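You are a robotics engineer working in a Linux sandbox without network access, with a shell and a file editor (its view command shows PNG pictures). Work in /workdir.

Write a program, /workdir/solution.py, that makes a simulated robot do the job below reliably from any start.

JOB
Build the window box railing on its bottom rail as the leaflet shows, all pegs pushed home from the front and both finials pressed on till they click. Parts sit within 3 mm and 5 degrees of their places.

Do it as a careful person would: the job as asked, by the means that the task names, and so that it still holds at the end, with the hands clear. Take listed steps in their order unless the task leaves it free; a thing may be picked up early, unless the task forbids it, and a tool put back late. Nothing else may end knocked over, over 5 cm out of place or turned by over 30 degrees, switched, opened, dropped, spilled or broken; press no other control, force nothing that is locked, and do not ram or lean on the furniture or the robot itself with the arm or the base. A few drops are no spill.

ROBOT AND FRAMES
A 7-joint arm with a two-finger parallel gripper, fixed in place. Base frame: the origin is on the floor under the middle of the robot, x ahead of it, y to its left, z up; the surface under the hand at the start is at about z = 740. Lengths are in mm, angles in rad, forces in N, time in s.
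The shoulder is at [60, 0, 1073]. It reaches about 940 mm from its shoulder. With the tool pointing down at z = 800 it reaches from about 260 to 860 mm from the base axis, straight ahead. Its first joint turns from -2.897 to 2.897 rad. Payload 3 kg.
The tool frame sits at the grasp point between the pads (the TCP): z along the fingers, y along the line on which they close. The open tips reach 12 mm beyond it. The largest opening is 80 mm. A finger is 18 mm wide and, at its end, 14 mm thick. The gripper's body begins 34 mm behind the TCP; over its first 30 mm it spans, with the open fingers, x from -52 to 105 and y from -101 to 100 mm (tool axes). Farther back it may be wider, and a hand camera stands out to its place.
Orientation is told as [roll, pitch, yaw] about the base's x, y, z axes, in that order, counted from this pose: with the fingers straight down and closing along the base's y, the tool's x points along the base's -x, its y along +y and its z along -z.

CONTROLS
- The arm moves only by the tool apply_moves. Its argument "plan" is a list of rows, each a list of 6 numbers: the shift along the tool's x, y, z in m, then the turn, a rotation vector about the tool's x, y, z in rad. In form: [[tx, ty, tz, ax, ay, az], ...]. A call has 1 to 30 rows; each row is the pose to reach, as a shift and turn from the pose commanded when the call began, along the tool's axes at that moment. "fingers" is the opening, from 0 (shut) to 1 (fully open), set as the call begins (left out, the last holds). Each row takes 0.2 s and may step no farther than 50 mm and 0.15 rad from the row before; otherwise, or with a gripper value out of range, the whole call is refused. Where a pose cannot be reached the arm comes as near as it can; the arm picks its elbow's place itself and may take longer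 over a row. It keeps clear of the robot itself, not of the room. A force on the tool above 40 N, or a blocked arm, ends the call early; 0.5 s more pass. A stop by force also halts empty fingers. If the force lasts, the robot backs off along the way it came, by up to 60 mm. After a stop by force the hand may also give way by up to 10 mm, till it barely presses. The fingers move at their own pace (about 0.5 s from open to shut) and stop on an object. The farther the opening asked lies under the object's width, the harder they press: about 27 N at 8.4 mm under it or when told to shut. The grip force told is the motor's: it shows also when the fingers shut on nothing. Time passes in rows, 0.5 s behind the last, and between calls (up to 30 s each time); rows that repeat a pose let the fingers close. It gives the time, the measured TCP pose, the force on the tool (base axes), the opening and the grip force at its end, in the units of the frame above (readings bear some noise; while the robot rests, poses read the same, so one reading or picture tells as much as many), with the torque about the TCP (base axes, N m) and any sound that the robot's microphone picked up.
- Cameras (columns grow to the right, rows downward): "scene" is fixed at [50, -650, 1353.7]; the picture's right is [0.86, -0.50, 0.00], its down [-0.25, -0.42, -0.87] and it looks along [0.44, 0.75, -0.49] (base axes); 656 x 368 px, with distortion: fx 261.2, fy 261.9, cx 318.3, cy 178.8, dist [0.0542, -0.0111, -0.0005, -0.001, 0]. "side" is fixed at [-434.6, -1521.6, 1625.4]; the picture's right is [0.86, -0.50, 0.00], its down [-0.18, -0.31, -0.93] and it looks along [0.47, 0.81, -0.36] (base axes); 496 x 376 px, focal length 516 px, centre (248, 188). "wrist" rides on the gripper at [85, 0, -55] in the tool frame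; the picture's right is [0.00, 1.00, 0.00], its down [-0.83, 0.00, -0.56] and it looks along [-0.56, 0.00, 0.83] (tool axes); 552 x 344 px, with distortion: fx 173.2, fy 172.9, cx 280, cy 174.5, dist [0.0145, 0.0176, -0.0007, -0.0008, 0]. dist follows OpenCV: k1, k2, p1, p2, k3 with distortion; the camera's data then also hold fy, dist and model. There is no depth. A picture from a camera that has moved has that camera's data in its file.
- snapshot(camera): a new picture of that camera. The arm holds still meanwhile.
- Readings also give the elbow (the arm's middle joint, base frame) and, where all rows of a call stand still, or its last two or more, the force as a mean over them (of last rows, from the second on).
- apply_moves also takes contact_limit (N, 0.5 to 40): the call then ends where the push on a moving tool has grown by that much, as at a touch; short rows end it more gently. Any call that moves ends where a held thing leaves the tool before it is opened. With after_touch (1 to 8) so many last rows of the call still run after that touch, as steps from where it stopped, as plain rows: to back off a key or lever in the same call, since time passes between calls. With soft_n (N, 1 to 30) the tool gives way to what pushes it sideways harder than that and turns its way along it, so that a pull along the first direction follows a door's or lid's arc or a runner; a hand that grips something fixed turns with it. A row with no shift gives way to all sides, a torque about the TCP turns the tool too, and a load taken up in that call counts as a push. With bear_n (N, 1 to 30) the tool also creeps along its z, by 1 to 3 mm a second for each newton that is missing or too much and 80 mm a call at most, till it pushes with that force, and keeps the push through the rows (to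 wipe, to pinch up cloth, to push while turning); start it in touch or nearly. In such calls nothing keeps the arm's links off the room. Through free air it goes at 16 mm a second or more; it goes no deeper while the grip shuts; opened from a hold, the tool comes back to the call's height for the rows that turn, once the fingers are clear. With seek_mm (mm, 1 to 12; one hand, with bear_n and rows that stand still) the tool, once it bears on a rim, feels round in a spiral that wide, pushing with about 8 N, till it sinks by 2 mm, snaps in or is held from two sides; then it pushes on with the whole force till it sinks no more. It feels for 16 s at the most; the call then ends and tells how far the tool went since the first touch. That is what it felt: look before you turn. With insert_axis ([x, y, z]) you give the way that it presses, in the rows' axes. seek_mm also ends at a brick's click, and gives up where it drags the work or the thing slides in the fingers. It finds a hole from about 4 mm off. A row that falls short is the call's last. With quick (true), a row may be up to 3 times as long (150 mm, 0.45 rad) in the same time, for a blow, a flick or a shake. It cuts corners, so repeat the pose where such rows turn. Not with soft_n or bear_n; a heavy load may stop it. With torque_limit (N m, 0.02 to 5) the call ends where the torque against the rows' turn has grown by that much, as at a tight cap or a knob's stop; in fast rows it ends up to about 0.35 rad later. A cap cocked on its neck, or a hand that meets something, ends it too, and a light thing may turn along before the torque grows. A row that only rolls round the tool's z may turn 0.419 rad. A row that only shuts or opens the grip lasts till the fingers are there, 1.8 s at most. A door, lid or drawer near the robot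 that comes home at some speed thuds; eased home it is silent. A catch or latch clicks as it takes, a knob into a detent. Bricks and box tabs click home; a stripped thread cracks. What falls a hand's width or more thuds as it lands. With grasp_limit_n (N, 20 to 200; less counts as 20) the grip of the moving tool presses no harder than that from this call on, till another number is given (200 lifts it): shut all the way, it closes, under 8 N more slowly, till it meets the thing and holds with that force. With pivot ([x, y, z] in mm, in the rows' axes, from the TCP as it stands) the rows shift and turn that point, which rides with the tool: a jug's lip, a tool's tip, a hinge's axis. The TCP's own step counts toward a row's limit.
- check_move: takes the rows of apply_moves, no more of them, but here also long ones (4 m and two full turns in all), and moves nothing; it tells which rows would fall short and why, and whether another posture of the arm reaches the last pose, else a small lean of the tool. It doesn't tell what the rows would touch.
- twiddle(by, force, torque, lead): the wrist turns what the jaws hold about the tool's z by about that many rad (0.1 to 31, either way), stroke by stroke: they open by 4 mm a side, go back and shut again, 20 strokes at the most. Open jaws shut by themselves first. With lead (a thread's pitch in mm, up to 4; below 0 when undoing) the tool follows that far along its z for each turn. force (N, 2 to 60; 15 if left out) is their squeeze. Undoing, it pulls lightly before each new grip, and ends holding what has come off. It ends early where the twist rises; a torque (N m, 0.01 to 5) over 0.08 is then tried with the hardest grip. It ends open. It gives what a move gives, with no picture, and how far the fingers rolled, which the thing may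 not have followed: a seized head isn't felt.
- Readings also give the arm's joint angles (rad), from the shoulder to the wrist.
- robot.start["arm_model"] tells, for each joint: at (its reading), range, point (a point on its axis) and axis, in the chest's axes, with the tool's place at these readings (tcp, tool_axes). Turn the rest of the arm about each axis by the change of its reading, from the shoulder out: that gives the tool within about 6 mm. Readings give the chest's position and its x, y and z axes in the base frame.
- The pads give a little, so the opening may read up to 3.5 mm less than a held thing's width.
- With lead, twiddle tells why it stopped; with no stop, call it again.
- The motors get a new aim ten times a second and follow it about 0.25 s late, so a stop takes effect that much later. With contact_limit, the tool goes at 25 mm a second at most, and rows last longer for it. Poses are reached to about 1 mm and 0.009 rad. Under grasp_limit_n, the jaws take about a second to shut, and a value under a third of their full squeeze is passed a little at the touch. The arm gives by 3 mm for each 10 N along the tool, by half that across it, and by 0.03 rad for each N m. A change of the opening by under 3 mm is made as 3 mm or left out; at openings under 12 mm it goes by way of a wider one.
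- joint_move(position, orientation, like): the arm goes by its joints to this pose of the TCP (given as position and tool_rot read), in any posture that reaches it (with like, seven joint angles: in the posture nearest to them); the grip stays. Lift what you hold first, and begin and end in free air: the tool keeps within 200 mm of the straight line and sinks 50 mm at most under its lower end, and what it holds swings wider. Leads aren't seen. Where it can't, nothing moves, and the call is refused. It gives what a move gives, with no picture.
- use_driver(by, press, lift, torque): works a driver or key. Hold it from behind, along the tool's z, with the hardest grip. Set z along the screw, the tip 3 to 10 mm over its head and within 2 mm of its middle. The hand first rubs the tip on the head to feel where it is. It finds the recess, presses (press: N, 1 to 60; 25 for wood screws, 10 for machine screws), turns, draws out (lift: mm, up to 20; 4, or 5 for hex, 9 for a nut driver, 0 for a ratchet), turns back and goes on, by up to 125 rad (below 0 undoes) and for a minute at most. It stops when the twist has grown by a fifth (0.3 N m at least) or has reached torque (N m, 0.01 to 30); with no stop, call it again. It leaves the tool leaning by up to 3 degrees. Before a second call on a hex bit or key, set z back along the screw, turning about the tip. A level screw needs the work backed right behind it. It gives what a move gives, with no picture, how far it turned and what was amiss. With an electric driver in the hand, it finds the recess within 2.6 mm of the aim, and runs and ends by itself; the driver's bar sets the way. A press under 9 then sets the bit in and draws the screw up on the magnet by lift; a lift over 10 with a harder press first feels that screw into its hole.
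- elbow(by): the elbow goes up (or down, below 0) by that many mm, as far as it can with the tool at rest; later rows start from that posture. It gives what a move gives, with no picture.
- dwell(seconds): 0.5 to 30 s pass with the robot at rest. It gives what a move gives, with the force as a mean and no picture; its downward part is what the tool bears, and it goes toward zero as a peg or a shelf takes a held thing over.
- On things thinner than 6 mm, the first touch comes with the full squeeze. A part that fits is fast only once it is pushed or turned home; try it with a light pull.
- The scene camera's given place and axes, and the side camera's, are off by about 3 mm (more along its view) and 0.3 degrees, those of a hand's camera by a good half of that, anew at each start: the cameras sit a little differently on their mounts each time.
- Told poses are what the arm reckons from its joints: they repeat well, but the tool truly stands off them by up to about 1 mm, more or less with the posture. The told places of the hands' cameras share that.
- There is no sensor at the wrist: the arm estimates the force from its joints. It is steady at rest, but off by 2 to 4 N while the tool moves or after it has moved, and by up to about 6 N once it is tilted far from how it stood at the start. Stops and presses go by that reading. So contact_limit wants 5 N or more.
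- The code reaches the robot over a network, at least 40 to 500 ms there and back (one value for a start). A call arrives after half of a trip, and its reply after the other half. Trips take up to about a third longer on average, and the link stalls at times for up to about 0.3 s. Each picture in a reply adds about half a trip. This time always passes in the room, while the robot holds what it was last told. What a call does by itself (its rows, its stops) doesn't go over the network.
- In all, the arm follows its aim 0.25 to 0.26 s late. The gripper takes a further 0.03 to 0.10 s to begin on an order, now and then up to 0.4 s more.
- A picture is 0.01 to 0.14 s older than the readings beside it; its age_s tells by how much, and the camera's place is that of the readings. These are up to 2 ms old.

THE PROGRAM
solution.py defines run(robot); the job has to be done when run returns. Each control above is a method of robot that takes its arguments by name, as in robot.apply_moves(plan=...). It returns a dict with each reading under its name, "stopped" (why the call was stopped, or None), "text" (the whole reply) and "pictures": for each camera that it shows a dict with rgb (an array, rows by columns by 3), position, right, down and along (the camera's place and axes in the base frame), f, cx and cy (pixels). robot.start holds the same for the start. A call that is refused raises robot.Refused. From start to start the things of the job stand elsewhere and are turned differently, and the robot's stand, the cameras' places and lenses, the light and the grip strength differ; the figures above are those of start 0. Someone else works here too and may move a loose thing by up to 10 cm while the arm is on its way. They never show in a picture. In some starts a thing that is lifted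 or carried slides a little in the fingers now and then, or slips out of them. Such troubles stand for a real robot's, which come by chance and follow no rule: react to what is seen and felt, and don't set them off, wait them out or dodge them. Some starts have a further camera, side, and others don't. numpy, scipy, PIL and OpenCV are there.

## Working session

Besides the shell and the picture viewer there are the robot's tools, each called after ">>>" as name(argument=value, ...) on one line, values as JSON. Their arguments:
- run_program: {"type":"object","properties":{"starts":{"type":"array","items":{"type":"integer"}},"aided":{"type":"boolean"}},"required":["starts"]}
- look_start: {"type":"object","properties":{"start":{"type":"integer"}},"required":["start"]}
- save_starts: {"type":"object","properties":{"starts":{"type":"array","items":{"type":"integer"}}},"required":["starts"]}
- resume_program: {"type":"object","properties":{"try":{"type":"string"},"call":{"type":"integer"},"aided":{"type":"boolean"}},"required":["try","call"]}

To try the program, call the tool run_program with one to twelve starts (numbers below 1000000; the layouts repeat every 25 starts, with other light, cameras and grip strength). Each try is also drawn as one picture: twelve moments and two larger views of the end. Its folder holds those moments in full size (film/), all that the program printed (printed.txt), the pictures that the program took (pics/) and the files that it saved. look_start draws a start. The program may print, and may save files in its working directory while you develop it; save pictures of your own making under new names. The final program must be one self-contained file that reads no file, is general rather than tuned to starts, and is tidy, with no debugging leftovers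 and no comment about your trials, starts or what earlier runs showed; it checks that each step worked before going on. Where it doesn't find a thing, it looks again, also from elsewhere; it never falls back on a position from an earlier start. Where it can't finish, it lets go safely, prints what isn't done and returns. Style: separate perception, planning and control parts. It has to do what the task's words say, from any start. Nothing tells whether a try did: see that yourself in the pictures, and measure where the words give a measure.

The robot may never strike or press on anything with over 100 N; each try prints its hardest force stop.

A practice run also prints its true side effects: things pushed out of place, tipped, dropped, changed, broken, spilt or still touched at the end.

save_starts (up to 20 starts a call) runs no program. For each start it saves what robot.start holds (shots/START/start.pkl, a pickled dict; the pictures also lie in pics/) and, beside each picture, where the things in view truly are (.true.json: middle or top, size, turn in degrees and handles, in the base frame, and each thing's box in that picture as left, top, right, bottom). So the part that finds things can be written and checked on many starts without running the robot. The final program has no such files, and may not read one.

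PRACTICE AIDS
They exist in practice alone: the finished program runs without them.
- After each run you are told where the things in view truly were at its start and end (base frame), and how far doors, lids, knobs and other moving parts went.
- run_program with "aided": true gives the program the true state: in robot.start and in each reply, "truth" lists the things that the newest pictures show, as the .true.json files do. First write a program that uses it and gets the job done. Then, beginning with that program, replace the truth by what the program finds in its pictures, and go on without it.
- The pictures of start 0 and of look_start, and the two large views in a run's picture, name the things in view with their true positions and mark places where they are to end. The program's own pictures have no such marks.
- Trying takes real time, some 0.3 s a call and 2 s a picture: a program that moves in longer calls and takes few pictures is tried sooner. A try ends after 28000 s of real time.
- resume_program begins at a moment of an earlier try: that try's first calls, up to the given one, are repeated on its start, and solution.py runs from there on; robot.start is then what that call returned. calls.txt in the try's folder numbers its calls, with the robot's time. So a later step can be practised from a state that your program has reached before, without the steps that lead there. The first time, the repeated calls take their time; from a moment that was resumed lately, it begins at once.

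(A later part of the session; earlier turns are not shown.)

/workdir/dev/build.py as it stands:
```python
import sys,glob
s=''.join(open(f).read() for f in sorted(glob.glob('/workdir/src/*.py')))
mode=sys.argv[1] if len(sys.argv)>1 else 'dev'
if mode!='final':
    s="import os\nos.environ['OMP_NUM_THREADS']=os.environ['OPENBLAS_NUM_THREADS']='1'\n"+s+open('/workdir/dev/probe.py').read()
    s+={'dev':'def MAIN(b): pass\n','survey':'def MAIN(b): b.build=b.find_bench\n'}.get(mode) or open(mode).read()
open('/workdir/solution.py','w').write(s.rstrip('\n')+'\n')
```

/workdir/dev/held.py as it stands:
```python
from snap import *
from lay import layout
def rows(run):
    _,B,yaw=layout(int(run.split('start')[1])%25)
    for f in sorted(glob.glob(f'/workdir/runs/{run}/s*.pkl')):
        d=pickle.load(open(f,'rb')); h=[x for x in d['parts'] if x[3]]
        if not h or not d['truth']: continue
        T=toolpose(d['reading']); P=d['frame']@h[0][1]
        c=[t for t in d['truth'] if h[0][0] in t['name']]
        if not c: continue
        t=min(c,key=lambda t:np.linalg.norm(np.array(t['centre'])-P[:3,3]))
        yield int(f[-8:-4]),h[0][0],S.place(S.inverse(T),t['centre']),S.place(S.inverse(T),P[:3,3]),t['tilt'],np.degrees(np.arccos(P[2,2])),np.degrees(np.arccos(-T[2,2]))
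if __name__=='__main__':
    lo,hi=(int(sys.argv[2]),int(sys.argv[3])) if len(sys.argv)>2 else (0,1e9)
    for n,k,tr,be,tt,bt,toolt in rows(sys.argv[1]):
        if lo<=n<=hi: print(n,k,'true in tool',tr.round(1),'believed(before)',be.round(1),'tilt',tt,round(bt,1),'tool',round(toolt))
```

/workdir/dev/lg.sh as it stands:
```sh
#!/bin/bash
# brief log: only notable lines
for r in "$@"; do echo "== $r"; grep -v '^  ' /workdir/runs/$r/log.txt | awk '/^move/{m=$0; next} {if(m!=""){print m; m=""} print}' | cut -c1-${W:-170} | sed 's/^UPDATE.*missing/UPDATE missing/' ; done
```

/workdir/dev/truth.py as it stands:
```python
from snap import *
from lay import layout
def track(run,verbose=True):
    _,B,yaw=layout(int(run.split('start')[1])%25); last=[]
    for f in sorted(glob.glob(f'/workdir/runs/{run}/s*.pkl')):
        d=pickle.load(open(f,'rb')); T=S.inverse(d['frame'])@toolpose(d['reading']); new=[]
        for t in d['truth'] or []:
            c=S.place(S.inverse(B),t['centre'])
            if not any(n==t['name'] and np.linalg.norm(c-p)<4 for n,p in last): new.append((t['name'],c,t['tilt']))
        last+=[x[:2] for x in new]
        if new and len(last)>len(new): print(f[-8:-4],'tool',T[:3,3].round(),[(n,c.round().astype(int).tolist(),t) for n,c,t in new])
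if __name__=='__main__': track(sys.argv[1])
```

```bash
cd /workdir; python dev/build.py dev; cd dev; OMP_NUM_THREADS=1 timeout 560 python t_plan.py 7 9 2>&1 | tail -8 | cut -c1-200
```

```text
  post -227,-290,17 > 0,-200,130 c2.8 tilt 9,99 9s 
  peg -61,-281,21 > -10,200,45 c1.8 tilt 18,33 11s 
  peg -63,-317,21 > -10,-200,45 c1.8 tilt 21,33 11s  | total 74 route mean/max [0.7  3.47 3.  ] [1.23 7.   5.  ]
== 9
  peg -63,-389,21 > -10,200,45 c2.0 tilt 26,33 10s 
  peg -63,-353,21 > -10,-200,45 c1.8 tilt 28,22 15s 
  top rail -155,0,27 > 0,0,200 c0.2 tilt 0,0 9s 
  finial -148,-303,16 > -213,-302,24 c1.8 tilt 20,59 6s  | total 74 route mean/max [0.62 3.71 2.88] [1.03 6.   4.  ]
```

>>> run_program(starts=[22,7,9,11,1,3,6,10,39,44,42,27], aided=true)

```text
start 22: the program ran to its end; ended at 1024 s after 622 calls; force stops 0; side effects: none; picture: runs/017_start22/film.png
truly, at the start (base frame, mm): heart board middle [415.0, 535.0, 824.0], turned -90.0 degrees; fir board middle [415.0, 605.0, 824.0], turned -90.0 degrees; heart board middle [475.0, 605.0, 824.0], turned -90.0 degrees; fir board middle [475.0, 535.0, 824.0], turned -90.0 degrees; heart board middle [595.0, 535.0, 824.0], turned -90.0 degrees; fir board middle [535.0, 535.0, 824.0], turned -90.0 degrees; heart board middle [535.0, 605.0, 824.0], turned -90.0 degrees; railing post middle [500.0, 174.0, 757.0], turned -18.0 degrees; peg middle [502.0, -46.0, 760.0], turned -90.0 degrees; peg middle [502.0, -82.0, 760.0], turned -90.0 degrees; railing post middle [674.0, -41.0, 757.0], turned -161.0 degrees; peg middle [502.0, -118.0, 760.0], turned -90.0 degrees; peg middle [502.0, -154.0, 760.0], turned -90.0 degrees; top rail middle [410.0, 235.0, 767.0], turned -90.0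 degrees; finial middle [345.0, -53.0, 764.0], turned -127.0 degrees; finial middle [321.0, -117.0, 764.0], turned -90.0 degrees
truly, at the end (base frame, mm): heart board middle [565.0, 82.0, 858.0], turned -90.0 degrees; fir board middle [565.0, 235.0, 858.0], turned -90.0 degrees; heart board middle [565.0, 184.0, 858.0], turned -90.0 degrees; fir board middle [565.0, 133.0, 858.0], turned -90.0 degrees; heart board middle [565.0, 388.0, 858.0], turned -90.0 degrees; fir board middle [565.0, 337.0, 858.0], turned -90.0 degrees; heart board middle [565.0, 286.0, 858.0], turned -90.0 degrees; railing post middle [565.0, 35.0, 870.0], turned 90.0 degrees; peg middle [556.0, 435.0, 939.0], turned -90.0 degrees; peg middle [556.0, 35.0, 939.0], turned -90.0 degrees; railing post middle [565.0, 435.0, 870.0], turned 90.0 degrees; peg middle [555.0, 35.0, 784.0], turned -90.0 degrees; peg middle [555.0, 435.0, 784.0], turned -90.0 degrees; top rail middle [565.0, 235.0, 941.0], turned -90.0 degrees; finial middle [565.0, 435.0, 980.0], turned 80.0 degrees; finial middle [565.0, 35.0, 980.0], turned 134.0 degrees

start 7: the program ran to its end; ended at 1052 s after 554 calls; force stops 0; side effects: none; picture: runs/017_start7/film.png
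truly, at the start (base frame, mm): heart board middle [21.0, 636.0, 824.0], turned -45.0 degrees; fir board middle [-29.0, 686.0, 824.0], turned -45.0 degrees; heart board middle [14.0, 728.0, 824.0], turned -45.0 degrees; fir board middle [63.0, 679.0, 824.0], turned -45.0 degrees; heart board middle [148.0, 764.0, 824.0], turned -45.0 degrees; fir board middle [106.0, 721.0, 824.0], turned -45.0 degrees; heart board middle [56.0, 771.0, 824.0], turned -45.0 degrees; railing post middle [660.0, 354.0, 757.0], turned -136.0 degrees; peg middle [495.0, 289.0, 760.0], turned -47.0 degrees; peg middle [519.0, 262.0, 760.0], turned -45.0 degrees; railing post middle [511.0, 350.0, 760.0], turned 111.0 degrees; peg middle [545.0, 237.0, 760.0], turned -45.0 degrees; peg middle [570.0, 211.0, 760.0], turned -45.0 degrees; top rail middle [230.0, 421.0, 767.0], turned -45.0 degrees; finial middle [442.0, 209.0, 764.0], turned -45.0 degrees; finial middle [491.0, 159.0, 764.0], turned -45.0 degrees
truly, at the end (base frame, mm): heart board middle [448.0, 422.0, 858.0], turned -45.0 degrees; fir board middle [339.0, 530.0, 858.0], turned -45.0 degrees; heart board middle [375.0, 494.0, 858.0], turned -45.0 degrees; fir board middle [412.0, 458.0, 858.0], turned -45.0 degrees; heart board middle [231.0, 639.0, 858.0], turned -45.0 degrees; fir board middle [267.0, 602.0, 858.0], turned -45.0 degrees; heart board middle [303.0, 566.0, 858.0], turned -45.0 degrees; railing post middle [481.0, 389.0, 869.0], turned -45.0 degrees; peg middle [191.0, 665.0, 785.0], turned 132.0 degrees; peg middle [191.0, 665.0, 939.0], turned -45.0 degrees; railing post middle [198.0, 671.0, 869.0], turned -45.0 degrees; peg middle [475.0, 383.0, 939.0], turned -45.0 degrees; peg middle [474.0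, 383.0, 784.0], turned -45.0 degrees; top rail middle [340.0, 530.0, 941.0], turned -45.0 degrees; finial middle [481.0, 389.0, 980.0], turned -32.0 degrees; finial middle [198.0, 671.0, 980.0], turned 20.0 degrees

start 9: the program ran to its end; ended at 784 s after 488 calls; force stops 0; side effects: none; picture: runs/017_start9/film.png
truly, at the start (base frame, mm): heart board middle [57.0, 672.0, 824.0], turned -45.0 degrees; fir board middle [7.0, 721.0, 824.0], turned -45.0 degrees; heart board middle [49.0, 764.0, 824.0], turned -45.0 degrees; fir board middle [99.0, 714.0, 824.0], turned -45.0 degrees; heart board middle [184.0, 799.0, 824.0], turned -45.0 degrees; fir board middle [141.0, 757.0, 824.0], turned -45.0 degrees; heart board middle [92.0, 806.0, 824.0], turned -45.0 degrees; railing post middle [410.0, 417.0, 757.0], turned -141.0 degrees; peg middle [499.0, 286.0, 749.0], turned -53.0 degrees; peg middle [555.0, 297.0, 760.0], turned -45.0 degrees; railing post middle [440.0, 169.0, 757.0], turned 34.0 degrees; peg middle [580.0, 272.0, 760.0], turned -45.0 degrees; peg middle [606.0, 246.0, 760.0], turned -45.0 degrees; top rail middle [265.0, 456.0, 767.0], turned -45.0 degrees; finial middle [485.0, 247.0, 756.0], turned 99.0 degrees; finial middle [530.0, 207.0, 764.0], turned -39.0 degrees
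truly, at the end (base frame, mm): heart board middle [483.0, 457.0, 858.0], turned -45.0 degrees; fir board middle [375.0, 565.0, 858.0], turned -45.0 degrees; heart board middle [411.0, 529.0, 858.0], turned -45.0 degrees; fir board middle [447.0, 493.0, 858.0], turned -45.0 degrees; heart board middle [266.0, 674.0, 858.0], turned -45.0 degrees; fir board middle [303.0, 638.0, 858.0], turned -45.0 degrees; heart board middle [339.0, 601.0, 858.0], turned -45.0 degrees; railing post middle [517.0, 424.0, 869.0], turned -45.0 degrees; peg middle [510.0, 418.0, 939.0], turned -45.0 degrees; peg middle [227.0, 699.0, 939.0], turned -45.0 degrees; railing post middle [234.0, 707.0, 869.0], turned 135.0 degrees; peg middle [509.0, 418.0, 784.0], turned -45.0 degrees; peg middle [226.0, 700.0, 784.0], turned -44.0 degrees; top rail middle [375.0, 566.0, 941.0], turned -45.0 degrees; finial middle [517.0, 424.0, 980.0], turned 9.0 degrees; finial middle [234.0, 707.0, 980.0], turned 17.0 degrees

start 11: the program ran to its end; ended at 973 s after 551 calls; force stops 0; side effects: none; picture: runs/017_start11/film.png
truly, at the start (base frame, mm): heart board middle [21.0, 636.0, 824.0], turned -45.0 degrees; fir board middle [-28.0, 686.0, 824.0], turned -45.0 degrees; heart board middle [14.0, 728.0, 824.0], turned -45.0 degrees; fir board middle [64.0, 679.0, 824.0], turned -45.0 degrees; heart board middle [148.0, 764.0, 824.0], turned -45.0 degrees; fir board middle [106.0, 721.0, 824.0], turned -45.0 degrees; heart board middle [57.0, 771.0, 824.0], turned -45.0 degrees; railing post middle [379.0, 372.0, 757.0], turned -128.0 degrees; peg middle [519.0, 262.0, 760.0], turned -45.0 degrees; railing post middle [457.0, 283.0, 769.0], turned -46.0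 degrees; peg middle [545.0, 237.0, 760.0], turned -45.0 degrees; peg middle [570.0, 211.0, 760.0], turned -45.0 degrees; top rail middle [230.0, 421.0, 767.0], turned -45.0 degrees; finial middle [403.0, 173.0, 764.0], turned -40.0 degrees; finial middle [469.0, 105.0, 764.0], turned -39.0 degrees
truly, at the end (base frame, mm): heart board middle [448.0, 422.0, 858.0], turned -45.0 degrees; fir board middle [339.0, 530.0, 858.0], turned -45.0 degrees; heart board middle [376.0, 494.0, 858.0], turned -45.0 degrees; fir board middle [412.0, 458.0, 858.0], turned -45.0 degrees; heart board middle [231.0, 639.0, 858.0], turned -45.0 degrees; fir board middle [267.0, 602.0, 858.0], turned -45.0 degrees; heart board middle [303.0, 566.0, 858.0], turned -45.0 degrees; railing post middle [198.0, 672.0, 869.0], turned 135.0 degrees; peg middle [474.0, 382.0, 939.0], turned -45.0 degrees; peg middle [191.0, 665.0, 939.0], turned -45.0 degrees; railing post middle [481.0, 389.0, 869.0], turned -45.0 degrees; peg middle [474.0, 382.0, 784.0], turned -45.0 degrees; peg middle [191.0, 665.0, 784.0], turned -44.0 degrees; top rail middle [340.0, 531.0, 941.0], turned -45.0 degrees; finial middle [481.0, 389.0, 980.0], turned -9.0 degrees; finial middle [198.0, 672.0, 980.0], turned 50.0 degrees

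start 1: the program ran to its end; ended at 1035 s after 492 calls; force stops 0; side effects: none; picture: runs/017_start1/film.png
truly, at the start (base frame, mm): heart board middle [-14.0, 672.0, 824.0], turned -45.0 degrees; fir board middle [-64.0, 721.0, 824.0], turned -45.0 degrees; heart board middle [-22.0, 764.0, 824.0], turned -45.0 degrees; fir board middle [28.0, 714.0, 824.0], turned -45.0 degrees; heart board middle [113.0, 799.0, 824.0], turned -45.0 degrees; fir board middle [70.0, 757.0, 824.0], turned -45.0 degrees; heart board middle [21.0, 806.0, 824.0], turned -45.0 degrees; railing post middle [290.0, 418.0, 792.0], turned -135.0 degrees; peg middle [458.0, 323.0, 760.0], turned -45.0 degrees; peg middle [484.0, 298.0, 760.0], turned -45.0 degrees; railing post middle [653.0, 465.0, 757.0], turned 53.0 degrees; peg middle [509.0, 272.0, 760.0], turned -45.0 degrees; peg middle [535.0, 247.0, 760.0], turned -45.0 degrees; top rail middle [194.0, 456.0, 767.0], turned -45.0 degrees; finial middle [309.0, 242.0, 764.0], turned -74.0 degrees; finial middle [421.0, 178.0, 764.0], turned -77.0 degrees
truly, at the end (base frame, mm): heart board middle [412.0, 457.0, 858.0], turned -45.0 degrees; fir board middle [304.0, 565.0, 858.0], turned -45.0 degrees; heart board middle [340.0, 529.0, 858.0], turned -45.0 degrees; fir board middle [376.0, 493.0, 858.0], turned -45.0 degrees; heart board middle [195.0, 674.0, 858.0], turned -45.0 degrees; fir board middle [232.0, 638.0, 858.0], turned -45.0 degrees; heart board middle [268.0, 601.0, 858.0], turned -45.0 degrees; railing post middle [163.0, 707.0, 869.0], turned 135.0 degrees; peg middle [155.0, 701.0, 784.0], turned -45.0 degrees; peg middle [156.0, 700.0, 939.0], turned -45.0 degrees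; railing post middle [445.0, 425.0, 869.0], turned 135.0 degrees; peg middle [439.0, 418.0, 939.0], turned -45.0 degrees; peg middle [438.0, 418.0, 784.0], turned -45.0 degrees; top rail middle [304.0, 566.0, 941.0], turned -45.0 degrees; finial middle [445.0, 425.0, 980.0], turned -58.0 degrees; finial middle [163.0, 707.0, 980.0], turned -36.0 degrees

start 3: the program ran to its end; ended at 814 s after 506 calls; force stops 0; side effects: none; picture: runs/017_start3/film.png
truly, at the start (base frame, mm): heart board middle [21.0, 636.0, 824.0], turned -45.0 degrees; fir board middle [-28.0, 686.0, 824.0], turned -45.0 degrees; heart board middle [14.0, 728.0, 824.0], turned -45.0 degrees; fir board middle [64.0, 679.0, 824.0], turned -45.0 degrees; heart board middle [148.0, 764.0, 824.0], turned -45.0 degrees; fir board middle [106.0, 721.0, 824.0], turned -45.0 degrees; heart board middle [57.0, 771.0, 824.0], turned -45.0 degrees; railing post middle [378.0, 400.0, 840.0], turned 132.0 degrees; peg middle [494.0, 287.0, 760.0], turned -45.0 degrees; peg middle [519.0, 262.0, 760.0], turned -45.0 degrees; railing post middle [664.0, 506.0, 757.0], turned -106.0 degrees; peg middle [545.0, 237.0, 760.0], turned -45.0 degrees; peg middle [570.0, 211.0, 760.0], turned -45.0 degrees; top rail middle [230.0, 421.0, 767.0], turned -45.0 degrees; finial middle [425.0, 358.0, 764.0], turned -59.0 degrees; finial middle [431.0, 219.0, 764.0], turned -64.0 degrees
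truly, at the end (base frame, mm): heart board middle [448.0, 422.0, 858.0], turned -45.0 degrees; fir board middle [339.0, 530.0, 858.0], turned -45.0 degrees; heart board middle [376.0, 494.0, 858.0], turned -45.0 degrees; fir board middle [412.0, 458.0, 858.0], turned -45.0 degrees; heart board middle [231.0, 638.0, 858.0], turned -45.0 degrees; fir board middle [267.0, 602.0, 858.0], turned -45.0 degrees; heart board middle [303.0, 566.0, 858.0], turned -45.0 degrees; railing post middle [198.0, 672.0, 869.0], turned 135.0 degrees; peg middle [191.0, 665.0, 784.0], turned -45.0 degrees; peg middle [191.0, 664.0, 939.0], turned -45.0 degrees; railing post middle [481.0, 389.0, 869.0], turned 135.0 degrees; peg middle [474.0, 382.0, 939.0], turned -45.0 degrees; peg middle [474.0, 382.0, 784.0], turned -45.0 degrees; top rail middle [339.0, 530.0, 941.0], turned -45.0 degrees; finial middle [481.0, 389.0, 980.0], turned 15.0 degrees; finial middle [198.0, 672.0, 980.0], turned -16.0 degrees

start 6: the program ran to its end; ended at 1072 s after 541 calls; force stops 1, the hardest at 41 N; side effects: none; picture: runs/017_start6/film.png
truly, at the start (base frame, mm): heart board middle [415.0, 485.0, 824.0], turned -90.0 degrees; fir board middle [415.0, 555.0, 824.0], turned -90.0 degrees; heart board middle [475.0, 555.0, 824.0], turned -90.0 degrees; fir board middle [475.0, 485.0, 824.0], turned -90.0 degrees; heart board middle [595.0, 485.0, 824.0], turned -90.0 degrees; fir board middle [535.0, 485.0, 824.0], turned -90.0 degrees; heart board middle [535.0, 555.0, 824.0], turned -90.0 degrees; railing post middle [491.0, 141.0, 757.0], turned 172.0 degrees; peg middle [502.0, -96.0, 760.0], turned -90.0 degrees; peg middle [502.0, -132.0, 760.0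], turned -90.0 degrees; railing post middle [332.0, -175.0, 757.0], turned -138.0 degrees; peg middle [502.0, -168.0, 760.0], turned -90.0 degrees; peg middle [502.0, -204.0, 760.0], turned -90.0 degrees; top rail middle [410.0, 185.0, 767.0], turned -90.0 degrees; finial middle [337.0, -60.0, 764.0], turned -55.0 degrees; finial middle [420.0, -92.0, 764.0], turned -95.0 degrees
truly, at the end (base frame, mm): heart board middle [565.0, 32.0, 858.0], turned -90.0 degrees; fir board middle [565.0, 185.0, 858.0], turned -90.0 degrees; heart board middle [565.0, 134.0, 858.0], turned -90.0 degrees; fir board middle [565.0, 83.0, 858.0], turned -90.0 degrees; heart board middle [565.0, 338.0, 858.0], turned -90.0 degrees; fir board middle [565.0, 287.0, 858.0], turned -90.0 degrees; heart board middle [565.0, 236.0, 858.0], turned -90.0 degrees; railing post middle [565.0, -15.0, 870.0], turned 90.0 degrees; peg middle [555.0, -15.0, 939.0], turned 90.0 degrees; peg middle [555.0, 384.0, 939.0], turned -90.0 degrees; railing post middle [565.0, 385.0, 870.0], turned 90.0 degrees; peg middle [555.0, -15.0, 785.0], turned -90.0 degrees; peg middle [556.0, 385.0, 784.0], turned -90.0 degrees; top rail middle [565.0, 185.0, 941.0], turned -90.0 degrees; finial middle [565.0, -15.0, 980.0], turned 154.0 degrees; finial middle [565.0, 384.0, 980.0], turned -57.0 degrees

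start 10: the program ran to its end; ended at 731 s after 437 calls; force stops 0; side effects: none; picture: runs/017_start10/film.png
truly, at the start (base frame, mm): heart board middle [365.0, 485.0, 824.0], turned -90.0 degrees; fir board middle [365.0, 555.0, 824.0], turned -90.0 degrees; heart board middle [425.0, 555.0, 824.0], turned -90.0 degrees; fir board middle [425.0, 485.0, 824.0], turned -90.0 degrees; heart board middle [545.0, 485.0, 824.0], turned -90.0 degrees; fir board middle [485.0, 485.0, 824.0], turned -90.0 degrees; heart board middle [485.0, 555.0, 824.0], turned -90.0 degrees; railing post middle [470.0, -3.0, 840.0], turned -15.0 degrees; peg middle [452.0, -96.0, 760.0], turned -90.0 degrees; peg middle [452.0, -132.0, 760.0], turned -90.0 degrees; railing post middle [564.0, 145.0, 840.0], turned 50.0 degrees; peg middle [452.0, -168.0, 760.0], turned -90.0 degrees; peg middle [452.0, -204.0, 760.0], turned -90.0 degrees; top rail middle [347.0, 195.0, 767.0], turned 81.0 degrees; finial middle [339.0, -77.0, 764.0], turned -74.0 degrees; finial middle [276.0, -195.0, 764.0], turned -56.0 degrees
truly, at the end (base frame, mm): heart board middle [515.0, 32.0, 858.0], turned -90.0 degrees; fir board middle [515.0, 185.0, 858.0], turned -90.0 degrees; heart board middle [515.0, 134.0, 858.0], turned -90.0 degrees; fir board middle [515.0, 83.0, 858.0], turned -90.0 degrees; heart board middle [515.0, 338.0, 858.0], turned 90.0 degrees; fir board middle [515.0, 287.0, 858.0], turned -90.0 degrees; heart board middle [515.0, 236.0, 858.0], turned -90.0 degrees; railing post middle [515.0, -15.0, 869.0], turned -90.0 degrees; peg middle [506.0, -16.0, 939.0], turned -90.0 degrees; peg middle [505.0, 385.0, 939.0], turned -90.0 degrees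; railing post middle [515.0, 385.0, 870.0], turned 90.0 degrees; peg middle [505.0, -15.0, 784.0], turned -90.0 degrees; peg middle [505.0, 385.0, 784.0], turned -89.0 degrees; top rail middle [515.0, 185.0, 941.0], turned 90.0 degrees; finial middle [515.0, 385.0, 980.0], turned -53.0 degrees; finial middle [515.0, -15.0, 980.0], turned -14.0 degrees

start 39: the program ran to its end; ended at 1037 s after 535 calls; force stops 0; side effects: none; picture: runs/017_start39/film.png
truly, at the start (base frame, mm): heart board middle [365.0, 535.0, 824.0], turned -90.0 degrees; fir board middle [365.0, 605.0, 824.0], turned -90.0 degrees; heart board middle [425.0, 605.0, 824.0], turned -90.0 degrees; fir board middle [425.0, 535.0, 824.0], turned -90.0 degrees; heart board middle [545.0, 535.0, 824.0], turned -90.0 degrees; fir board middle [485.0, 535.0, 824.0], turned -90.0 degrees; heart board middle [485.0, 605.0, 824.0], turned -90.0 degrees; railing post middle [266.0, -55.0, 757.0], turned 164.0 degrees; peg middle [428.0, -43.0, 757.0], turned -92.0 degrees; peg middle [452.0, -82.0, 760.0], turned -90.0 degrees; railing post middle [398.0, -47.0, 781.0], turned -91.0 degrees; peg middle [452.0, -118.0, 760.0], turned -90.0 degrees; peg middle [452.0, -154.0, 760.0], turned -90.0 degrees; top rail middle [360.0, 235.0, 767.0], turned -90.0 degrees; finial middle [329.0, -51.0, 756.0], turned -159.0 degrees; finial middle [354.0, -136.0, 764.0], turned -68.0 degrees
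truly, at the end (base frame, mm): heart board middle [515.0, 82.0, 858.0], turned -90.0 degrees; fir board middle [515.0, 235.0, 858.0], turned -90.0 degrees; heart board middle [515.0, 184.0, 858.0], turned -90.0 degrees; fir board middle [515.0, 133.0, 858.0], turned -90.0 degrees; heart board middle [515.0, 388.0, 858.0], turned 90.0 degrees; fir board middle [515.0, 337.0, 858.0], turned -90.0 degrees; heart board middle [515.0, 286.0, 858.0], turned -90.0 degrees; railing post middle [515.0, 435.0, 870.0], turned 90.0 degrees; peg middle [506.0, 35.0, 939.0], turned -90.0 degrees; peg middle [506.0, 435.0, 939.0], turned -90.0 degrees; railing post middle [515.0, 35.0, 870.0], turned 90.0 degrees; peg middle [505.0, 34.0, 784.0], turned -90.0 degrees; peg middle [505.0, 435.0, 784.0], turned -90.0 degrees; top rail middle [515.0, 235.0, 941.0], turned -90.0 degrees; finial middle [515.0, 35.0, 980.0], turned -44.0 degrees; finial middle [515.0, 435.0, 980.0], turned -42.0 degrees
truly, parts that move: cordless screwdriver chuck turns from 0 (shut) to 360 (open) degrees: -0 at the start, -0 to -0 on the way, -0 at the end

start 44: the program ran to its end; ended at 968 s after 624 calls; force stops 0; side effects: none; picture: runs/017_start44/film.png
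truly, at the start (base frame, mm): heart board middle [-14.0, 601.0, 824.0], turned -45.0 degrees; fir board middle [-64.0, 651.0, 824.0], turned -45.0 degrees; heart board middle [-21.0, 693.0, 824.0], turned -45.0 degrees; fir board middle [28.0, 643.0, 824.0], turned -45.0 degrees; heart board middle [113.0, 728.0, 824.0], turned -45.0 degrees; fir board middle [71.0, 686.0, 824.0], turned -45.0 degrees; heart board middle [21.0, 735.0, 824.0], turned -45.0 degrees; railing post middle [261.0, 165.0, 757.0], turned -114.0 degrees; peg middle [459.0, 252.0, 760.0], turned -45.0 degrees; peg middle [484.0, 227.0, 760.0], turned -45.0 degrees; railing post middle [610.0, 388.0, 757.0], turned 12.0 degrees; peg middle [509.0, 201.0, 760.0], turned -45.0 degrees; peg middle [535.0, 176.0, 760.0], turned -45.0 degrees; top rail middle [194.0, 385.0, 767.0], turned -45.0 degrees; finial middle [416.0, 320.0, 764.0], turned -62.0 degrees; finial middle [437.0, 67.0, 764.0], turned -55.0 degrees
truly, at the end (base frame, mm): heart board middle [412.0, 386.0, 858.0], turned -45.0 degrees; fir board middle [304.0, 495.0, 858.0], turned -45.0 degrees; heart board middle [268.0, 531.0, 858.0], turned -45.0 degrees; fir board middle [376.0, 422.0, 858.0], turned -45.0 degrees; heart board middle [340.0, 458.0, 858.0], turned -45.0 degrees; fir board middle [232.0, 567.0, 858.0], turned -45.0 degrees; heart board middle [196.0, 603.0, 858.0], turned -45.0 degrees; railing post middle [446.0, 354.0, 870.0], turned 135.0 degrees; peg middle [156.0, 630.0, 939.0], turned -45.0 degrees; peg middle [439.0, 348.0, 939.0], turned -45.0 degrees; railing post middle [163.0, 636.0, 870.0], turned -45.0 degrees; peg middle [438.0, 347.0, 784.0], turned -45.0 degrees; peg middle [156.0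, 629.0, 784.0], turned -45.0 degrees; top rail middle [304.0, 495.0, 941.0], turned -45.0 degrees; finial middle [163.0, 636.0, 980.0], turned 6.0 degrees; finial middle [446.0, 354.0, 980.0], turned -60.0 degrees

start 42: the program ran to its end; ended at 786 s after 475 calls; force stops 1, the hardest at 42 N; side effects: none; picture: runs/017_start42/film.png
truly, at the start (base frame, mm): heart board middle [601.0, 85.0, 824.0], turned -135.0 degrees; fir board middle [651.0, 134.0, 824.0], turned -135.0 degrees; heart board middle [693.0, 92.0, 824.0], turned -135.0 degrees; fir board middle [643.0, 43.0, 824.0], turned -135.0 degrees; heart board middle [728.0, -42.0, 824.0], turned -135.0 degrees; fir board middle [686.0, 0.0, 824.0], turned -135.0 degrees; heart board middle [735.0, 50.0, 824.0], turned -135.0 degrees; railing post middle [392.0, -539.0, 757.0], turned -174.0 degrees; peg middle [252.0, -388.0, 760.0], turned -135.0 degrees; peg middle [227.0, -413.0, 760.0], turned -135.0 degrees; railing post middle [462.0, -326.0, 841.0], turned -10.0 degrees; peg middle [201.0, -439.0, 760.0], turned -135.0 degrees; peg middle [176.0, -464.0, 760.0], turned -135.0 degrees; top rail middle [385.0, -124.0, 767.0], turned -135.0 degrees; finial middle [171.0, -327.0, 764.0], turned -144.0 degrees; finial middle [106.0, -308.0, 764.0], turned -152.0 degrees
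truly, at the end (base frame, mm): heart board middle [459.0, -269.0, 858.0], turned -135.0 degrees; fir board middle [495.0, -233.0, 858.0], turned -135.0 degrees; heart board middle [387.0, -342.0, 858.0], turned -135.0 degrees; fir board middle [423.0, -306.0, 858.0], turned -135.0 degrees; heart board middle [603.0, -125.0, 858.0], turned -135.0 degrees; fir board middle [567.0, -161.0, 858.0], turned -135.0 degrees; heart board middle [531.0, -197.0, 858.0], turned -135.0 degrees; railing post middle [354.0, -375.0, 869.0], turned -135.0 degrees; peg middle [347.0, -369.0, 939.0], turned -135.0 degrees; peg middle [630.0, -85.0, 939.0], turned -135.0 degrees; railing post middle [637.0, -92.0, 870.0], turned 45.0 degrees; peg middle [347.0, -368.0, 784.0], turned -135.0 degrees; peg middle [630.0, -85.0, 784.0], turned -135.0 degrees; top rail middle [495.0, -234.0, 941.0], turned -135.0 degrees; finial middle [637.0, -92.0, 980.0], turned -101.0 degrees; finial middle [354.0, -375.0, 980.0], turned -119.0 degrees

start 27: the program ran to its end; ended at 1028 s after 569 calls; force stops 0; side effects: none; picture: runs/017_start27/film.png
truly, at the start (base frame, mm): heart board middle [-14.0, 672.0, 824.0], turned -45.0 degrees; fir board middle [-64.0, 721.0, 824.0], turned -45.0 degrees; heart board middle [-21.0, 764.0, 824.0], turned -45.0 degrees; fir board middle [28.0, 714.0, 824.0], turned -45.0 degrees; heart board middle [113.0, 799.0, 824.0], turned -45.0 degrees; fir board middle [71.0, 757.0, 824.0], turned -45.0 degrees; heart board middle [21.0, 806.0, 824.0], turned -45.0 degrees; railing post middle [365.0, 383.0, 757.0], turned -127.0 degrees; peg middle [482.0, 460.0, 747.0], turned -179.0 degrees; peg middle [489.0, 302.0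, 760.0], turned -43.0 degrees; railing post middle [448.0, 299.0, 774.0], turned -153.0 degrees; peg middle [509.0, 272.0, 760.0], turned -45.0 degrees; peg middle [535.0, 246.0, 760.0], turned -45.0 degrees; top rail middle [194.0, 456.0, 767.0], turned -45.0 degrees; finial middle [328.0, 216.0, 764.0], turned -61.0 degrees; finial middle [453.0, 208.0, 764.0], turned -53.0 degrees
truly, at the end (base frame, mm): heart board middle [412.0, 458.0, 858.0], turned -45.0 degrees; fir board middle [304.0, 566.0, 858.0], turned -45.0 degrees; heart board middle [340.0, 529.0, 858.0], turned -45.0 degrees; fir board middle [376.0, 493.0, 858.0], turned -45.0 degrees; heart board middle [196.0, 674.0, 858.0], turned -45.0 degrees; fir board middle [232.0, 637.0, 858.0], turned -45.0 degrees; heart board middle [268.0, 602.0, 858.0], turned -45.0 degrees; railing post middle [446.0, 425.0, 869.0], turned 135.0 degrees; peg middle [439.0, 418.0, 939.0], turned -45.0 degrees; peg middle [156.0, 700.0, 939.0], turned -45.0 degrees; railing post middle [162.0, 707.0, 869.0], turned -44.0 degrees; peg middle [438.0, 418.0, 784.0], turned -46.0 degrees; peg middle [156.0, 700.0, 784.0], turned -44.0 degrees; top rail middle [304.0, 566.0, 941.0], turned -45.0 degrees; finial middle [446.0, 425.0, 980.0], turned -43.0 degrees; finial middle [162.0, 707.0, 980.0], turned 24.0 degrees
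```

```bash
cd /workdir; for s in 22 7 9 11 1 3 6 10 39 44 42 27; do W=130 dev/lg.sh 017_start$s | grep -v '^bench\|^The rail\|^inspected\|^UPDATE missing \[\]\|^UPDATE \[' ; done
```

```text
== 017_start22
move Transfer post [-243, 181, 16] [0, 200, 130] 1.73 t 101.4
INSERTED 0.0 calls 55
CONFIRM post False [0. 0. 0. 0. 0. 0.] -0.28 0.22 4555
CONFIRM post False [0. 0. 0. 0. 0. 0.] -0.76 0.18 7602
SETBACK the post is not where it should be # 137
move Transfer peg [-62, -389, 21] [-10, 200, 45] 2.23 t 365.5
FOLLOW False # 227
move Transfer heart board [30, 300, 83] [0, 153, 118] 1.09 t 610.6
INSERTED 0.23 calls 11
move Transfer finial [-220, -288, 24] [0, 200, 240] 0.98 t 906.9
GRIP SHIFT [-0.9 -0.5  0.2  0.1  9.8  0. ] 0.92 0.61 4401
move Transfer finial [-243, -352, 23] [0, -200, 240] 0.98 t 963.8
GRIP SHIFT [-0.8 -0.5  3.6  0.2  4.8  0. ] 0.99 0.73 3939
CONFIRM fir board True [ 0.1  0.1 -2.7 -0.2 -1.   0.7] 0.72 0.59 3332
END 1350 cpu 200 t 1023.5
== 017_start7
move Transfer post [-6, -249, 20] [0, 200, 130] 2.62 t 48.8
GRIP SHIFT [ 0.  -0.5  4.4 -0.  10.1  0. ] 0.81 0.67 2090
SETBACK the post does not go in # 99
move Transfer post [-234, 18, 16] [0, 200, 130] 1.67 t 200.4
CONFIRM post True [-0.3  1.8  2.6 -0.6  0.2  0. ] 0.99 0.85 12905
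move Transfer finial [-155, -370, 24] [0, 200, 240] 0.3 t 931.3
CONFIRM finial True [-0.8 -0.9  2.7  0.7 -0.6  0.3] 1.00 0.91 2078
move Transfer finial [-155, -300, 24] [0, -200, 240] 0.23 t 984.9
CONFIRM finial True [ 2.8  0.3 -1.6 -0.   0.9  0. ] 1.00 0.89 1154
END 1382 cpu 193 t 1051.0
== 017_start9
move Transfer post [-234, -326, 17] [0, 200, 130] 1.38 t 37.6
CONFIRM post True [-0.4 -3.   1.1 -1.8  0.1 -0.4] 0.48 0.58 3019
CONFIRM post True [ 0.4  2.5 -1.1  1.8 -0.1 -0.3] 0.99 0.83 2005
move Transfer post [-80, -131, 17] [0, -200, 130] 2.33 t 126.5
CONFIRM post True [-0.7 -0.9  2.5  0.3  0.2  1.5] 0.97 0.92 12657
move Transfer heart board [-150, 300, 84] [0, -153, 118] 0.41 t 286.3
FOLLOW False # 164
move Transfer heart board [30, 299, 84] [0, 153, 118] 0.91 t 375.0
INSERTED 0.0 calls 10
move Transfer fir board [-30, 300, 84] [0, 102, 118] 0.64 t 478.9
INSERTED 0.86 calls 11
move Transfer finial [-144, -363, 24] [0, 200, 240] 0.3 t 698.2
CONFIRM finial True [ 0.3 -2.3 -3.  -2.6 -0.5  0.1] 0.99 0.60 1910
move Transfer finial [-210, -254, 24] [0, -200, 240] 0.26 t 732.2
CONFIRM finial True [ 0.   2.6  2.   0.5 -1.1  0. ] 1.00 0.84 2552
END 1144 cpu 170 t 783.4
== 017_start11
move Transfer post [-91, -258, 29] None 0.26 t 144.6
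CONFIRM post False [0. 0. 0. 0. 0. 0.] -0.10 0.17 10002
SETBACK the post is not where it was # 82
move Transfer post [-93, -247, 18] [0, -200, 130] 2.0 t 200.1
SETBACK the fingers met something at the post # 127
move Transfer finial [-208, -298, 24] [0, -200, 240] 0.29 t 913.8
CONFIRM finial True [-0.2 -0.4 -2.8  0.1 -0.3 -0.4] 1.00 0.88 1185
END 1321 cpu 217 t 972.5
== 017_start1
move Transfer heart board [-150, 300, 84] [0, -153, 118] 0.42 t 353.7
FOLLOW False # 152
GRIP SHIFT [ 0.4  0.2 23.   0.2  0.5 -0. ] 1.00 0.85 2064
move Transfer fir board [-150, 370, 85] [0, 0, 118] 0.41 t 571.5
CONFIRM fir board False [0. 0. 0. 0. 0. 0.] -0.33 0.33 864
move Transfer fir board [-30, 300, 84] [0, 102, 118] 0.58 t 630.0
CONFIRM fir board False [0. 0. 0. 0. 0. 0.] -0.19 0.35 985
move Transfer peg [-62, -353, 21] [-10, -200, 200] 0.57 t 799.0
INSERTED 0.0 calls 15
CONFIRM peg True [-2.7 -0.5 -2.  -0.  -0.7 -0.2] 1.00 0.91 695
move Transfer finial [-191, -357, 24] [0, 200, 240] 0.37 t 880.5
INSERTED 0.49 calls 10
CONFIRM finial True [ 0.3  0.4 -3.3  0.4 -1.5 -0.3] 1.00 0.80 1157
move Transfer finial [-225, -233, 24] [0, -200, 240] 0.38 t 955.2
END 1241 cpu 158 t 1034.2
== 017_start3
move Transfer post [-65, -119, 101] [0, 200, 130] 0.47 t 39.5
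CONFIRM post True [-0.4 -1.7 -3.7  0.6  0.3  0.9] 0.99 0.79 3228
move Transfer heart board [30, 300, 83] [0, 153, 118] 0.78 t 410.3
INSERTED 0.47 calls 10
move Transfer fir board [-150, 370, 84] [0, 0, 118] 0.4 t 485.6
CONFIRM fir board False [0. 0. 0. 0. 0. 0.] -0.00 0.48 818
move Transfer fir board [-30, 300, 84] [0, 102, 118] 0.49 t 527.5
CONFIRM fir board True [ 0.6  1.8  3.6  2.  -0.3  0.5] 0.94 0.76 1011
move Transfer fir board [-30, 302, 87] [0, 102, 118] 0.48 t 536.0
INSERTED 2.12 calls 13
move Transfer finial [-156, -285, 24] [0, 200, 240] 0.31 t 712.0
INSERTED 0.02 calls 11
move Transfer finial [157, -221, 25] [0, -200, 240] 0.43 t 754.4
CONFIRM fir board True [ 2.8  0.1 -1.9  0.1  0.6  0. ] 0.92 0.89 4156
END 1114 cpu 154 t 814.2
== 017_start6
move Transfer post [-74, -44, 17] [0, -200, 130] 3.77 t 128.3
FOLLOW False # 68
SETBACK a move was refused: it found no way there; nothing moved # 80
FOLLOW False # 80
move Transfer heart board [30, 300, 83] [0, 153, 118] 0.78 t 467.0
INSERTED 0.0 calls 10
move Transfer fir board [-30, 300, 84] [0, 102, 118] 0.43 t 598.6
INSERTED 0.42 calls 10
move Transfer peg [-62, -281, 21] [-10, 200, 200] 1.33 t 704.8
SETBACK the arm was stopped: the held thing left the tool; the commanded pose is now the measured one # 356
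move Transfer finial [-145, -277, 24] [0, 200, 240] 0.36 t 907.4
CONFIRM finial True [ 0.9 -1.  -2.7 -1.2 -1.1  0. ] 1.00 0.84 1170
move Transfer finial [-228, -245, 24] [0, -200, 240] 0.71 t 965.6
CONFIRM finial True [-2.5  0.5  0.7 -1.6 -3.6  0.5] 0.86 0.85 2363
CONFIRM peg True [-6.2  0.2 -0.4 -0.1  0.4 -0.3] 0.99 0.89 285
END 1362 cpu 201 t 1071.3
== 017_start10
move Transfer peg [-62, -353, 21] [-10, -200, 45] 2.1 t 196.8
FOLLOW False # 111
move Transfer finial [-239, -380, 24] [0, -200, 240] 0.48 t 666.5
END 1003 cpu 137 t 730.8
== 017_start39
move Transfer post [-249, -290, 17] [0, 200, 130] 3.4 t 130.7
SETBACK a move was refused: it found no way there; nothing moved # 87
FOLLOW False # 87
FOLLOW False # 92
move Transfer peg [-62, -353, 21] [-10, -200, 45] 2.16 t 345.2
FOLLOW False # 164
move NoneType
SETBACK no peg can be brought in # 393
move Transfer finial [-186, -286, 16] [0, -200, 240] 1.76 t 962.8
CONFIRM finial True [-1.2  0.4 -4.4 -0.   0.3  0.1] 0.96 0.73 1735
END 1332 cpu 203 t 1036.3
== 017_start44
move Transfer post [-264, -203, 17] [0, -200, 130] 2.93 t 150.2
FOLLOW False # 92
CONFIRM post True [ 2.7 -0.4  0.9 -0.4 -2.   0.1] 0.76 0.61 13805
CONFIRM post True [-3.  -0.4 -0.9  0.3  2.  -1.2] 0.99 0.76 1986
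move Transfer heart board [-90, 370, 84] [0, -51, 118] 0.43 t 387.2
GRIP SHIFT [ 0.3 -0.4 22.3 -0.1  0.6  0.1] 1.00 0.83 2145
SETBACK the heart board does not go in # 289
CONFIRM heart board False [0. 0. 0. 0. 0. 0.] -1.12 0.04 1149
CONFIRM heart board False [0. 0. 0. 0. 0. 0.] -0.49 0.16 6945
SETBACK the heart board is not where it should be # 310
move Transfer heart board [30, 299, 83] [0, -51, 118] 0.59 t 539.9
CONFIRM heart board False [0. 0. 0. 0. 0. 0.] 0.75 0.25 1014
move Transfer finial [-208, -397, 24] [0, -200, 240] 0.41 t 913.4
CONFIRM finial True [-0.4  1.2 -3.2  1.1  0.3  0. ] 1.00 0.83 1147
CONFIRM heart board True [-0.   0.2 -2.5 -1.8  0.9  2.1] 0.93 0.67 3648
END 1291 cpu 193 t 968.2
== 017_start42
move Transfer heart board [-90, 370, 84] [0, -153, 118] 0.47 t 310.0
CONFIRM heart board True [ 0.  -0.8 -3.  -4.2  0.1  0.3] 0.50 0.64 627
move Transfer finial [-222, -328, 24] [0, -200, 240] 0.83 t 728.4
END 1113 cpu 163 t 785.8
== 017_start27
move Transfer peg [51, -200, 7] None 1.49 t 114.7
SETBACK the peg has slipped # 64
CONFIRM peg False [0. 0. 0. 0. 0. 0.] -0.79 0.12 1078
CONFIRM peg False [0. 0. 0. 0. 0. 0.] -0.31 0.20 858
SETBACK the peg is not where it should be # 90
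move Transfer heart board [-150, 299, 84] [0, -153, 118] 0.49 t 428.1
FOLLOW False # 218
move Transfer heart board [30, 299, 83] [0, 153, 118] 1.23 t 536.0
INSERTED 0.76 calls 10
move Transfer finial [-147, -358, 24] [0, 200, 240] 0.36 t 847.5
CONFIRM finial False [0. 0. 0. 0. 0. 0.] -2.19 0.05 1802
SETBACK the finial is not where it was # 462
move Transfer finial [-184, -294, 24] [0, 200, 240] 0.45 t 906.0
CONFIRM finial True [-0.  -0.4 -2.9  3.1  1.  -0.3] 1.00 0.83 1155
move Transfer finial [-230, -265, 24] [0, -200, 240] 0.48 t 963.3
END 1313 cpu 187 t 1027.5
```

```bash
cd /workdir; cat > dev/seg.sh <<'EOF'
#!/bin/bash
# seg.sh RUN FROM TO : log lines between two call numbers
awk -v a=$2 -v b=$3 '/^  # [0-9]+ /{n=$2} n>=a && n<=b' /workdir/runs/$1/log.txt | sed "s/{'stops so far.*//; s/'plan': //; s/'contact_limit'/cl/; s/'fingers'/f/; s/  */ /g" | cut -c1-${W:-120}
EOF
chmod +x dev/seg.sh; dev/seg.sh 017_start22 52 137 | awk 'NR<32 || NR>68'; cd dev; python truth.py 017_start22 | head -20
```

```text
 # 52 apply 101.4 {5} [-250.3 222.7 73.5] F [-0. -0. 1.] w 49.0 
 # 53 snap
 confirm post True [-0.5 0.2 0.9 0.2 0.2 0. ] 0.97 0.93 16255
move Transfer post [-243, 181, 16] [0, 200, 130] 1.73 t 101.4
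 # 54 apply 105.0 {1, f: 0.6} [-250.3 222.8 73.4] F [ 0. -0. 1.] w 49.0 
 # 55 apply 106.2 {1} [-250. 218.6 96.5] F [ 0. -2. 1.] w 49.0 
 # 56 joint 107.9 {} [-220.5 134.9 82.5] F [ 0. -0. 0.] w 49.0 0.01 
 # 57 apply 108.9 {2} [-232.5 118.3 70.9] F [ 0. -0. 1.] w 49.0 
 # 58 snap
 confirm post True [-0.6 -0. -0. -0.4 -0.4 0.5] 0.95 0.83 4298
 # 59 apply 110.7 {3} [-235.1 126.6 47. ] F [ 1. -1. 0.] w 49.0 
 # 60 apply 113.1 {9, cl: 8.0} [-236.1 135.8 22.5] F [ 1. -1. 1.] w 49.0 
 # 61 apply 114.7 {1, f: 0.0} [-236. 135.5 22.2] F [-0. -1. 1.] w 33.9 
 # 62 apply 116.3 {5} [-236.4 135.3 61.7] F [ 1. -2. 1.] w 33.0 
 # 63 snap
 grip [ 0. -0. -0. -0. 0. 0.] -0.13 0.32 5566
 # 64 joint 121.8 {} [-211.5 123.3 100.9] F [-0. 0. -0.] w 33.0 0.01 
 # 65 joint 123.5 {} [-114.4 167.4 245.7] F [ 2. -2. -1.] w 33.0 0.07 
 # 66 joint 125.1 {} [ -6.3 199.9 231.3] F [ 2. -4. 1.] w 33.0 0.01 
 # 67 apply 126.0 {1, cl: 12.0} [ -6.3 199.9 230.8] F [ 2. -3. -0.] w 33.0 
 # 68 snap
 grip [ 0. -0. 0. -0. -0. -0.] 0.59 0.21 5635
 # 69 apply 130.2 {1} [ -6.3 199.9 230.8] F [ 2. -3. -0.] w 33.0 
 # 70 apply 133.1 {20, cl: 8.0} [ -6.8 200. 206.3] F [ 4. -4. 1.] w 33.0 stopped in row 12: 
 # 71 apply 134.4 {12, cl: 8.0} [ -6.6 200.2 206.3] F [ 3. -4. 0.] w 33.0 stopped in row 3: 
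 # 72 apply 135.9 {12, cl: 16} [ -5.8 200.2 206.2] F [ 4. -4. 1.] w 33.0 stopped in row 5: 
 # 73 apply 137.5 {12, cl: 16} [ -5.9 200.3 205.9] F [ 2. -3. 2.] w 33.0 stopped in row 4: 
 # 74 apply 138.6 {2} [ -6.8 199.7 214.6] F [ 2. -2. -2.] w 33.0 
 # 75 apply 139.4 {1} [ -3.1 199.7 214.4] F [ 3. -3. -1.] w 33.0 
 # 76 apply 141.2 {14, cl: 8.0} [ -3. 199.7 205.9] F [ 3. -4. 1.] w 33.0 stopped in row 6: 
 # 77 apply 142.5 {11, cl: 8.0} [ -2.7 199.6 205.9] F [ 4. -3. 0.] w 33.0 stopped in row 3: 
 # 115 apply 196.0 {8, cl: 8.0} [ -2.2 196.7 197.2] F [ 3. -3. 1.] w 33.3 stopped in row 3: 
 # 116 apply 197.7 {9, cl: 16} [ -1.7 197.1 196.4] F [ 4. -3. -1.] w 33.3 stopped in row 5: 
 # 117 apply 199.2 {8, cl: 16} [ -1.9 196.6 195.9] F [ 6. -3. 0.] w 33.3 stopped in row 4: 
 # 118 apply 200.5 {3} [ -3. 196.7 214.7] F [ 2. -2. -3.] w 33.3 
 # 119 apply 201.3 {1} [ -9.4 203.6 214.4] F [ 4. -2. -0.] w 33.3 
 # 120 apply 203.9 {14, cl: 8.0} [ -8.5 203.6 195.7] F [ 4. -3. 2.] w 33.3 stopped in row 9: 
 # 121 apply 205.2 {8, cl: 8.0} [ -8.5 203.4 195.3] F [ 2. -4. -0.] w 33.3 stopped in row 3: 
 # 122 apply 206.7 {8, cl: 16} [ -8.8 203.5 194. ] F [ 3. -3. -0.] w 33.3 stopped in row 5: 
 # 123 apply 208.8 {7, cl: 16} [-10.1 203. 173.2] F [ 3. -3. -1.] w 33.3 
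INSERTED 0.0 calls 55
 # 124 apply 209.8 {1, f: 0.61} [ -9.8 202.9 173.5] F [ 4. -3. 0.] w 48.2 
 # 125 apply 211.5 {5} [-56.4 202.7 190.2] F [ 2. -3. 1.] w 48.2 
 # 126 snap
CONFIRM post False [0. 0. 0. 0. 0. 0.] -0.28 0.22 4555
 # 127 apply 213.1 {1} [-56.9 202. 213.7] F [ 3. -4. -0.] w 48.2 
 # 128 joint 214.9 {} [-108.5 238.3 290.2] F [ 3. -4. 1.] w 48.2 0.05 
 # 129 joint 216.8 {} [-77.9 247.4 246.1] F [-0. 0. -1.] w 48.2 0.01 
 # 130 joint 218.3 {} [-29.9 217.3 248.3] F [-2. 1. -1.] w 48.2 0.04 
 # 131 apply 219.2 {1} [-29.8 217.3 248.4] F [-1. 1. -1.] w 48.2 
 # 132 apply 220.2 {1, f: 1.0} [-29.8 217.3 248.4] F [-1. 1. -1.] w 80.0 
 # 133 snap
 # 134 joint 222.2 {} [-51.1 201.9 262.1] F [ 0. -1. -2.] w 80.0 0.04 
 # 135 joint 224.1 {} [-29.7 182.5 248.2] F [-1. 0. 1.] w 80.0 0.04 
 # 136 apply 224.9 {1} [-29.8 182.5 248.1] F [-0. 0. 1.] w 80.0 
 # 137 snap
CONFIRM post False [0. 0. 0. 0. 0. 0.] -0.76 0.18 7602
SETBACK the post is not where it should be # 137
0043 tool [ 124. -324.   64.] [('railing post', [108, -276, 57], 90)]
0053 tool [-250.  223.   74.] [('railing post', [-244, 181, 17], 90)]
0063 tool [-236.  135.   62.] [('railing post', [-244, 179, 33], 90)]
0068 tool [ -6. 200. 231.] [('railing post', [23, 199, 187], 1)]
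0126 tool [-56. 203. 190.] [('railing post', [31, 195, 82], 87)]
0178 tool [ 65. 190. 120.] [('railing post', [29, 195, 120], 89)]
0184 tool [  1. 200. 219.] [('railing post', [0, 199, 182], 0)]
0191 tool [-43. 200. 187.] [('railing post', [0, 200, 129], 0)]
0204 tool [-74. -88.  73.] [('railing post', [-65, -61, 57], 90)]
0211 tool [ -14. -200.  212.] [('railing post', [2, -201, 183], 0)]
0219 tool [ -65. -200.  158.] [('railing post', [0, -200, 129], 0)]
0236 tool [ -84. -392.   68.] [('peg', [-63, -389, 60], 1)]
0243 tool [-82. 196.  52.] [('peg', [-60, 200, 45], 9)]
0248 tool [-67. 172.  94.] [('peg', [-33, 200, 44], 13)]
0259 tool [-101.  179.   92.] [('peg', [-10, 200, 44], 15)]
0272 tool [ -91. -356.   68.] [('peg', [-63, -353, 60], 1)]
0276 tool [ -85. -203.   53.] [('peg', [-58, -199, 45], 1)]
0281 tool [ -77. -219.   97.] [('peg', [-32, -200, 44], 4)]
0291 tool [-100. -227.   89.] [('peg', [-10, -200, 44], 15)]
0302 tool [-150.  300.  181.] [('heart board', [-151, 300, 126], 0)]
```

```bash
cd /workdir; dev/seg.sh 017_start22 40 52 | grep -v joint; cd dev; python snap.py 017_start22 53 58 63 68; python held.py 017_start22 0 200
```

```text
 # 40 apply 81.5 {9, cl: 8.0} [ 124.4 -324. 24.3] F [-1. 0. 1.] w 44.0 
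 # 41 apply 82.6 {1, f: 0.0} [ 124.4 -324.1 24.2] F [-1. 0. 1.] w 34.1 
 # 42 apply 84.2 {5} [ 124.4 -323.8 64.2] F [-0. -1. -2.] w 34.1 
 # 43 snap
 grip [-0. 0. 0. -0. 0. 0.] 0.58 0.34 48342
 # 44 apply 86.3 {3} [ 72.5 -323.1 114.9] F [-0. -2. -2.] w 34.1 
 # 48 apply 92.9 {2} [-250.9 227.7 89.7] F [-0. -1. -2.] w 33.9 
 # 49 apply 94.9 {7, cl: 12.0} [-251.6 231.4 59.7] F [ 0. -1. 0.] w 33.9 
 # 50 apply 98.7 {21, cl: 8.0} [-251.8 232.6 23.9] F [ 0. -0. -0.] w 33.9 stopped in row 15: 
 # 51 apply 99.7 {1, f: 0.61} [-251.8 231.3 24.1] F [0. 1. 2.] w 49.0 
 # 52 apply 101.4 {5} [-250.3 222.7 73.5] F [-0. -0. 1.] w 49.0 
43 post true in tool [52.3  1.  -1. ] believed(before) [51.4 -0.  -1.4] tilt 90 89.9 tool 10
63 post true in tool [-32.5  -0.1  43.3] believed(before) [-41.4   0.   22.2] tilt 90 90.2 tool 20
68 post true in tool [-31.4  -0.5  43. ] believed(before) [-41.4   0.   22.2] tilt 1 0.2 tool 70
178 post true in tool [31.6  0.7 18.5] believed(before) [30.9 -0.  17.4] tilt 89 89.4 tool 29
184 post true in tool [32.6  0.2 18.9] believed(before) [30.9 -0.  17.4] tilt 0 0.3 tool 60
```

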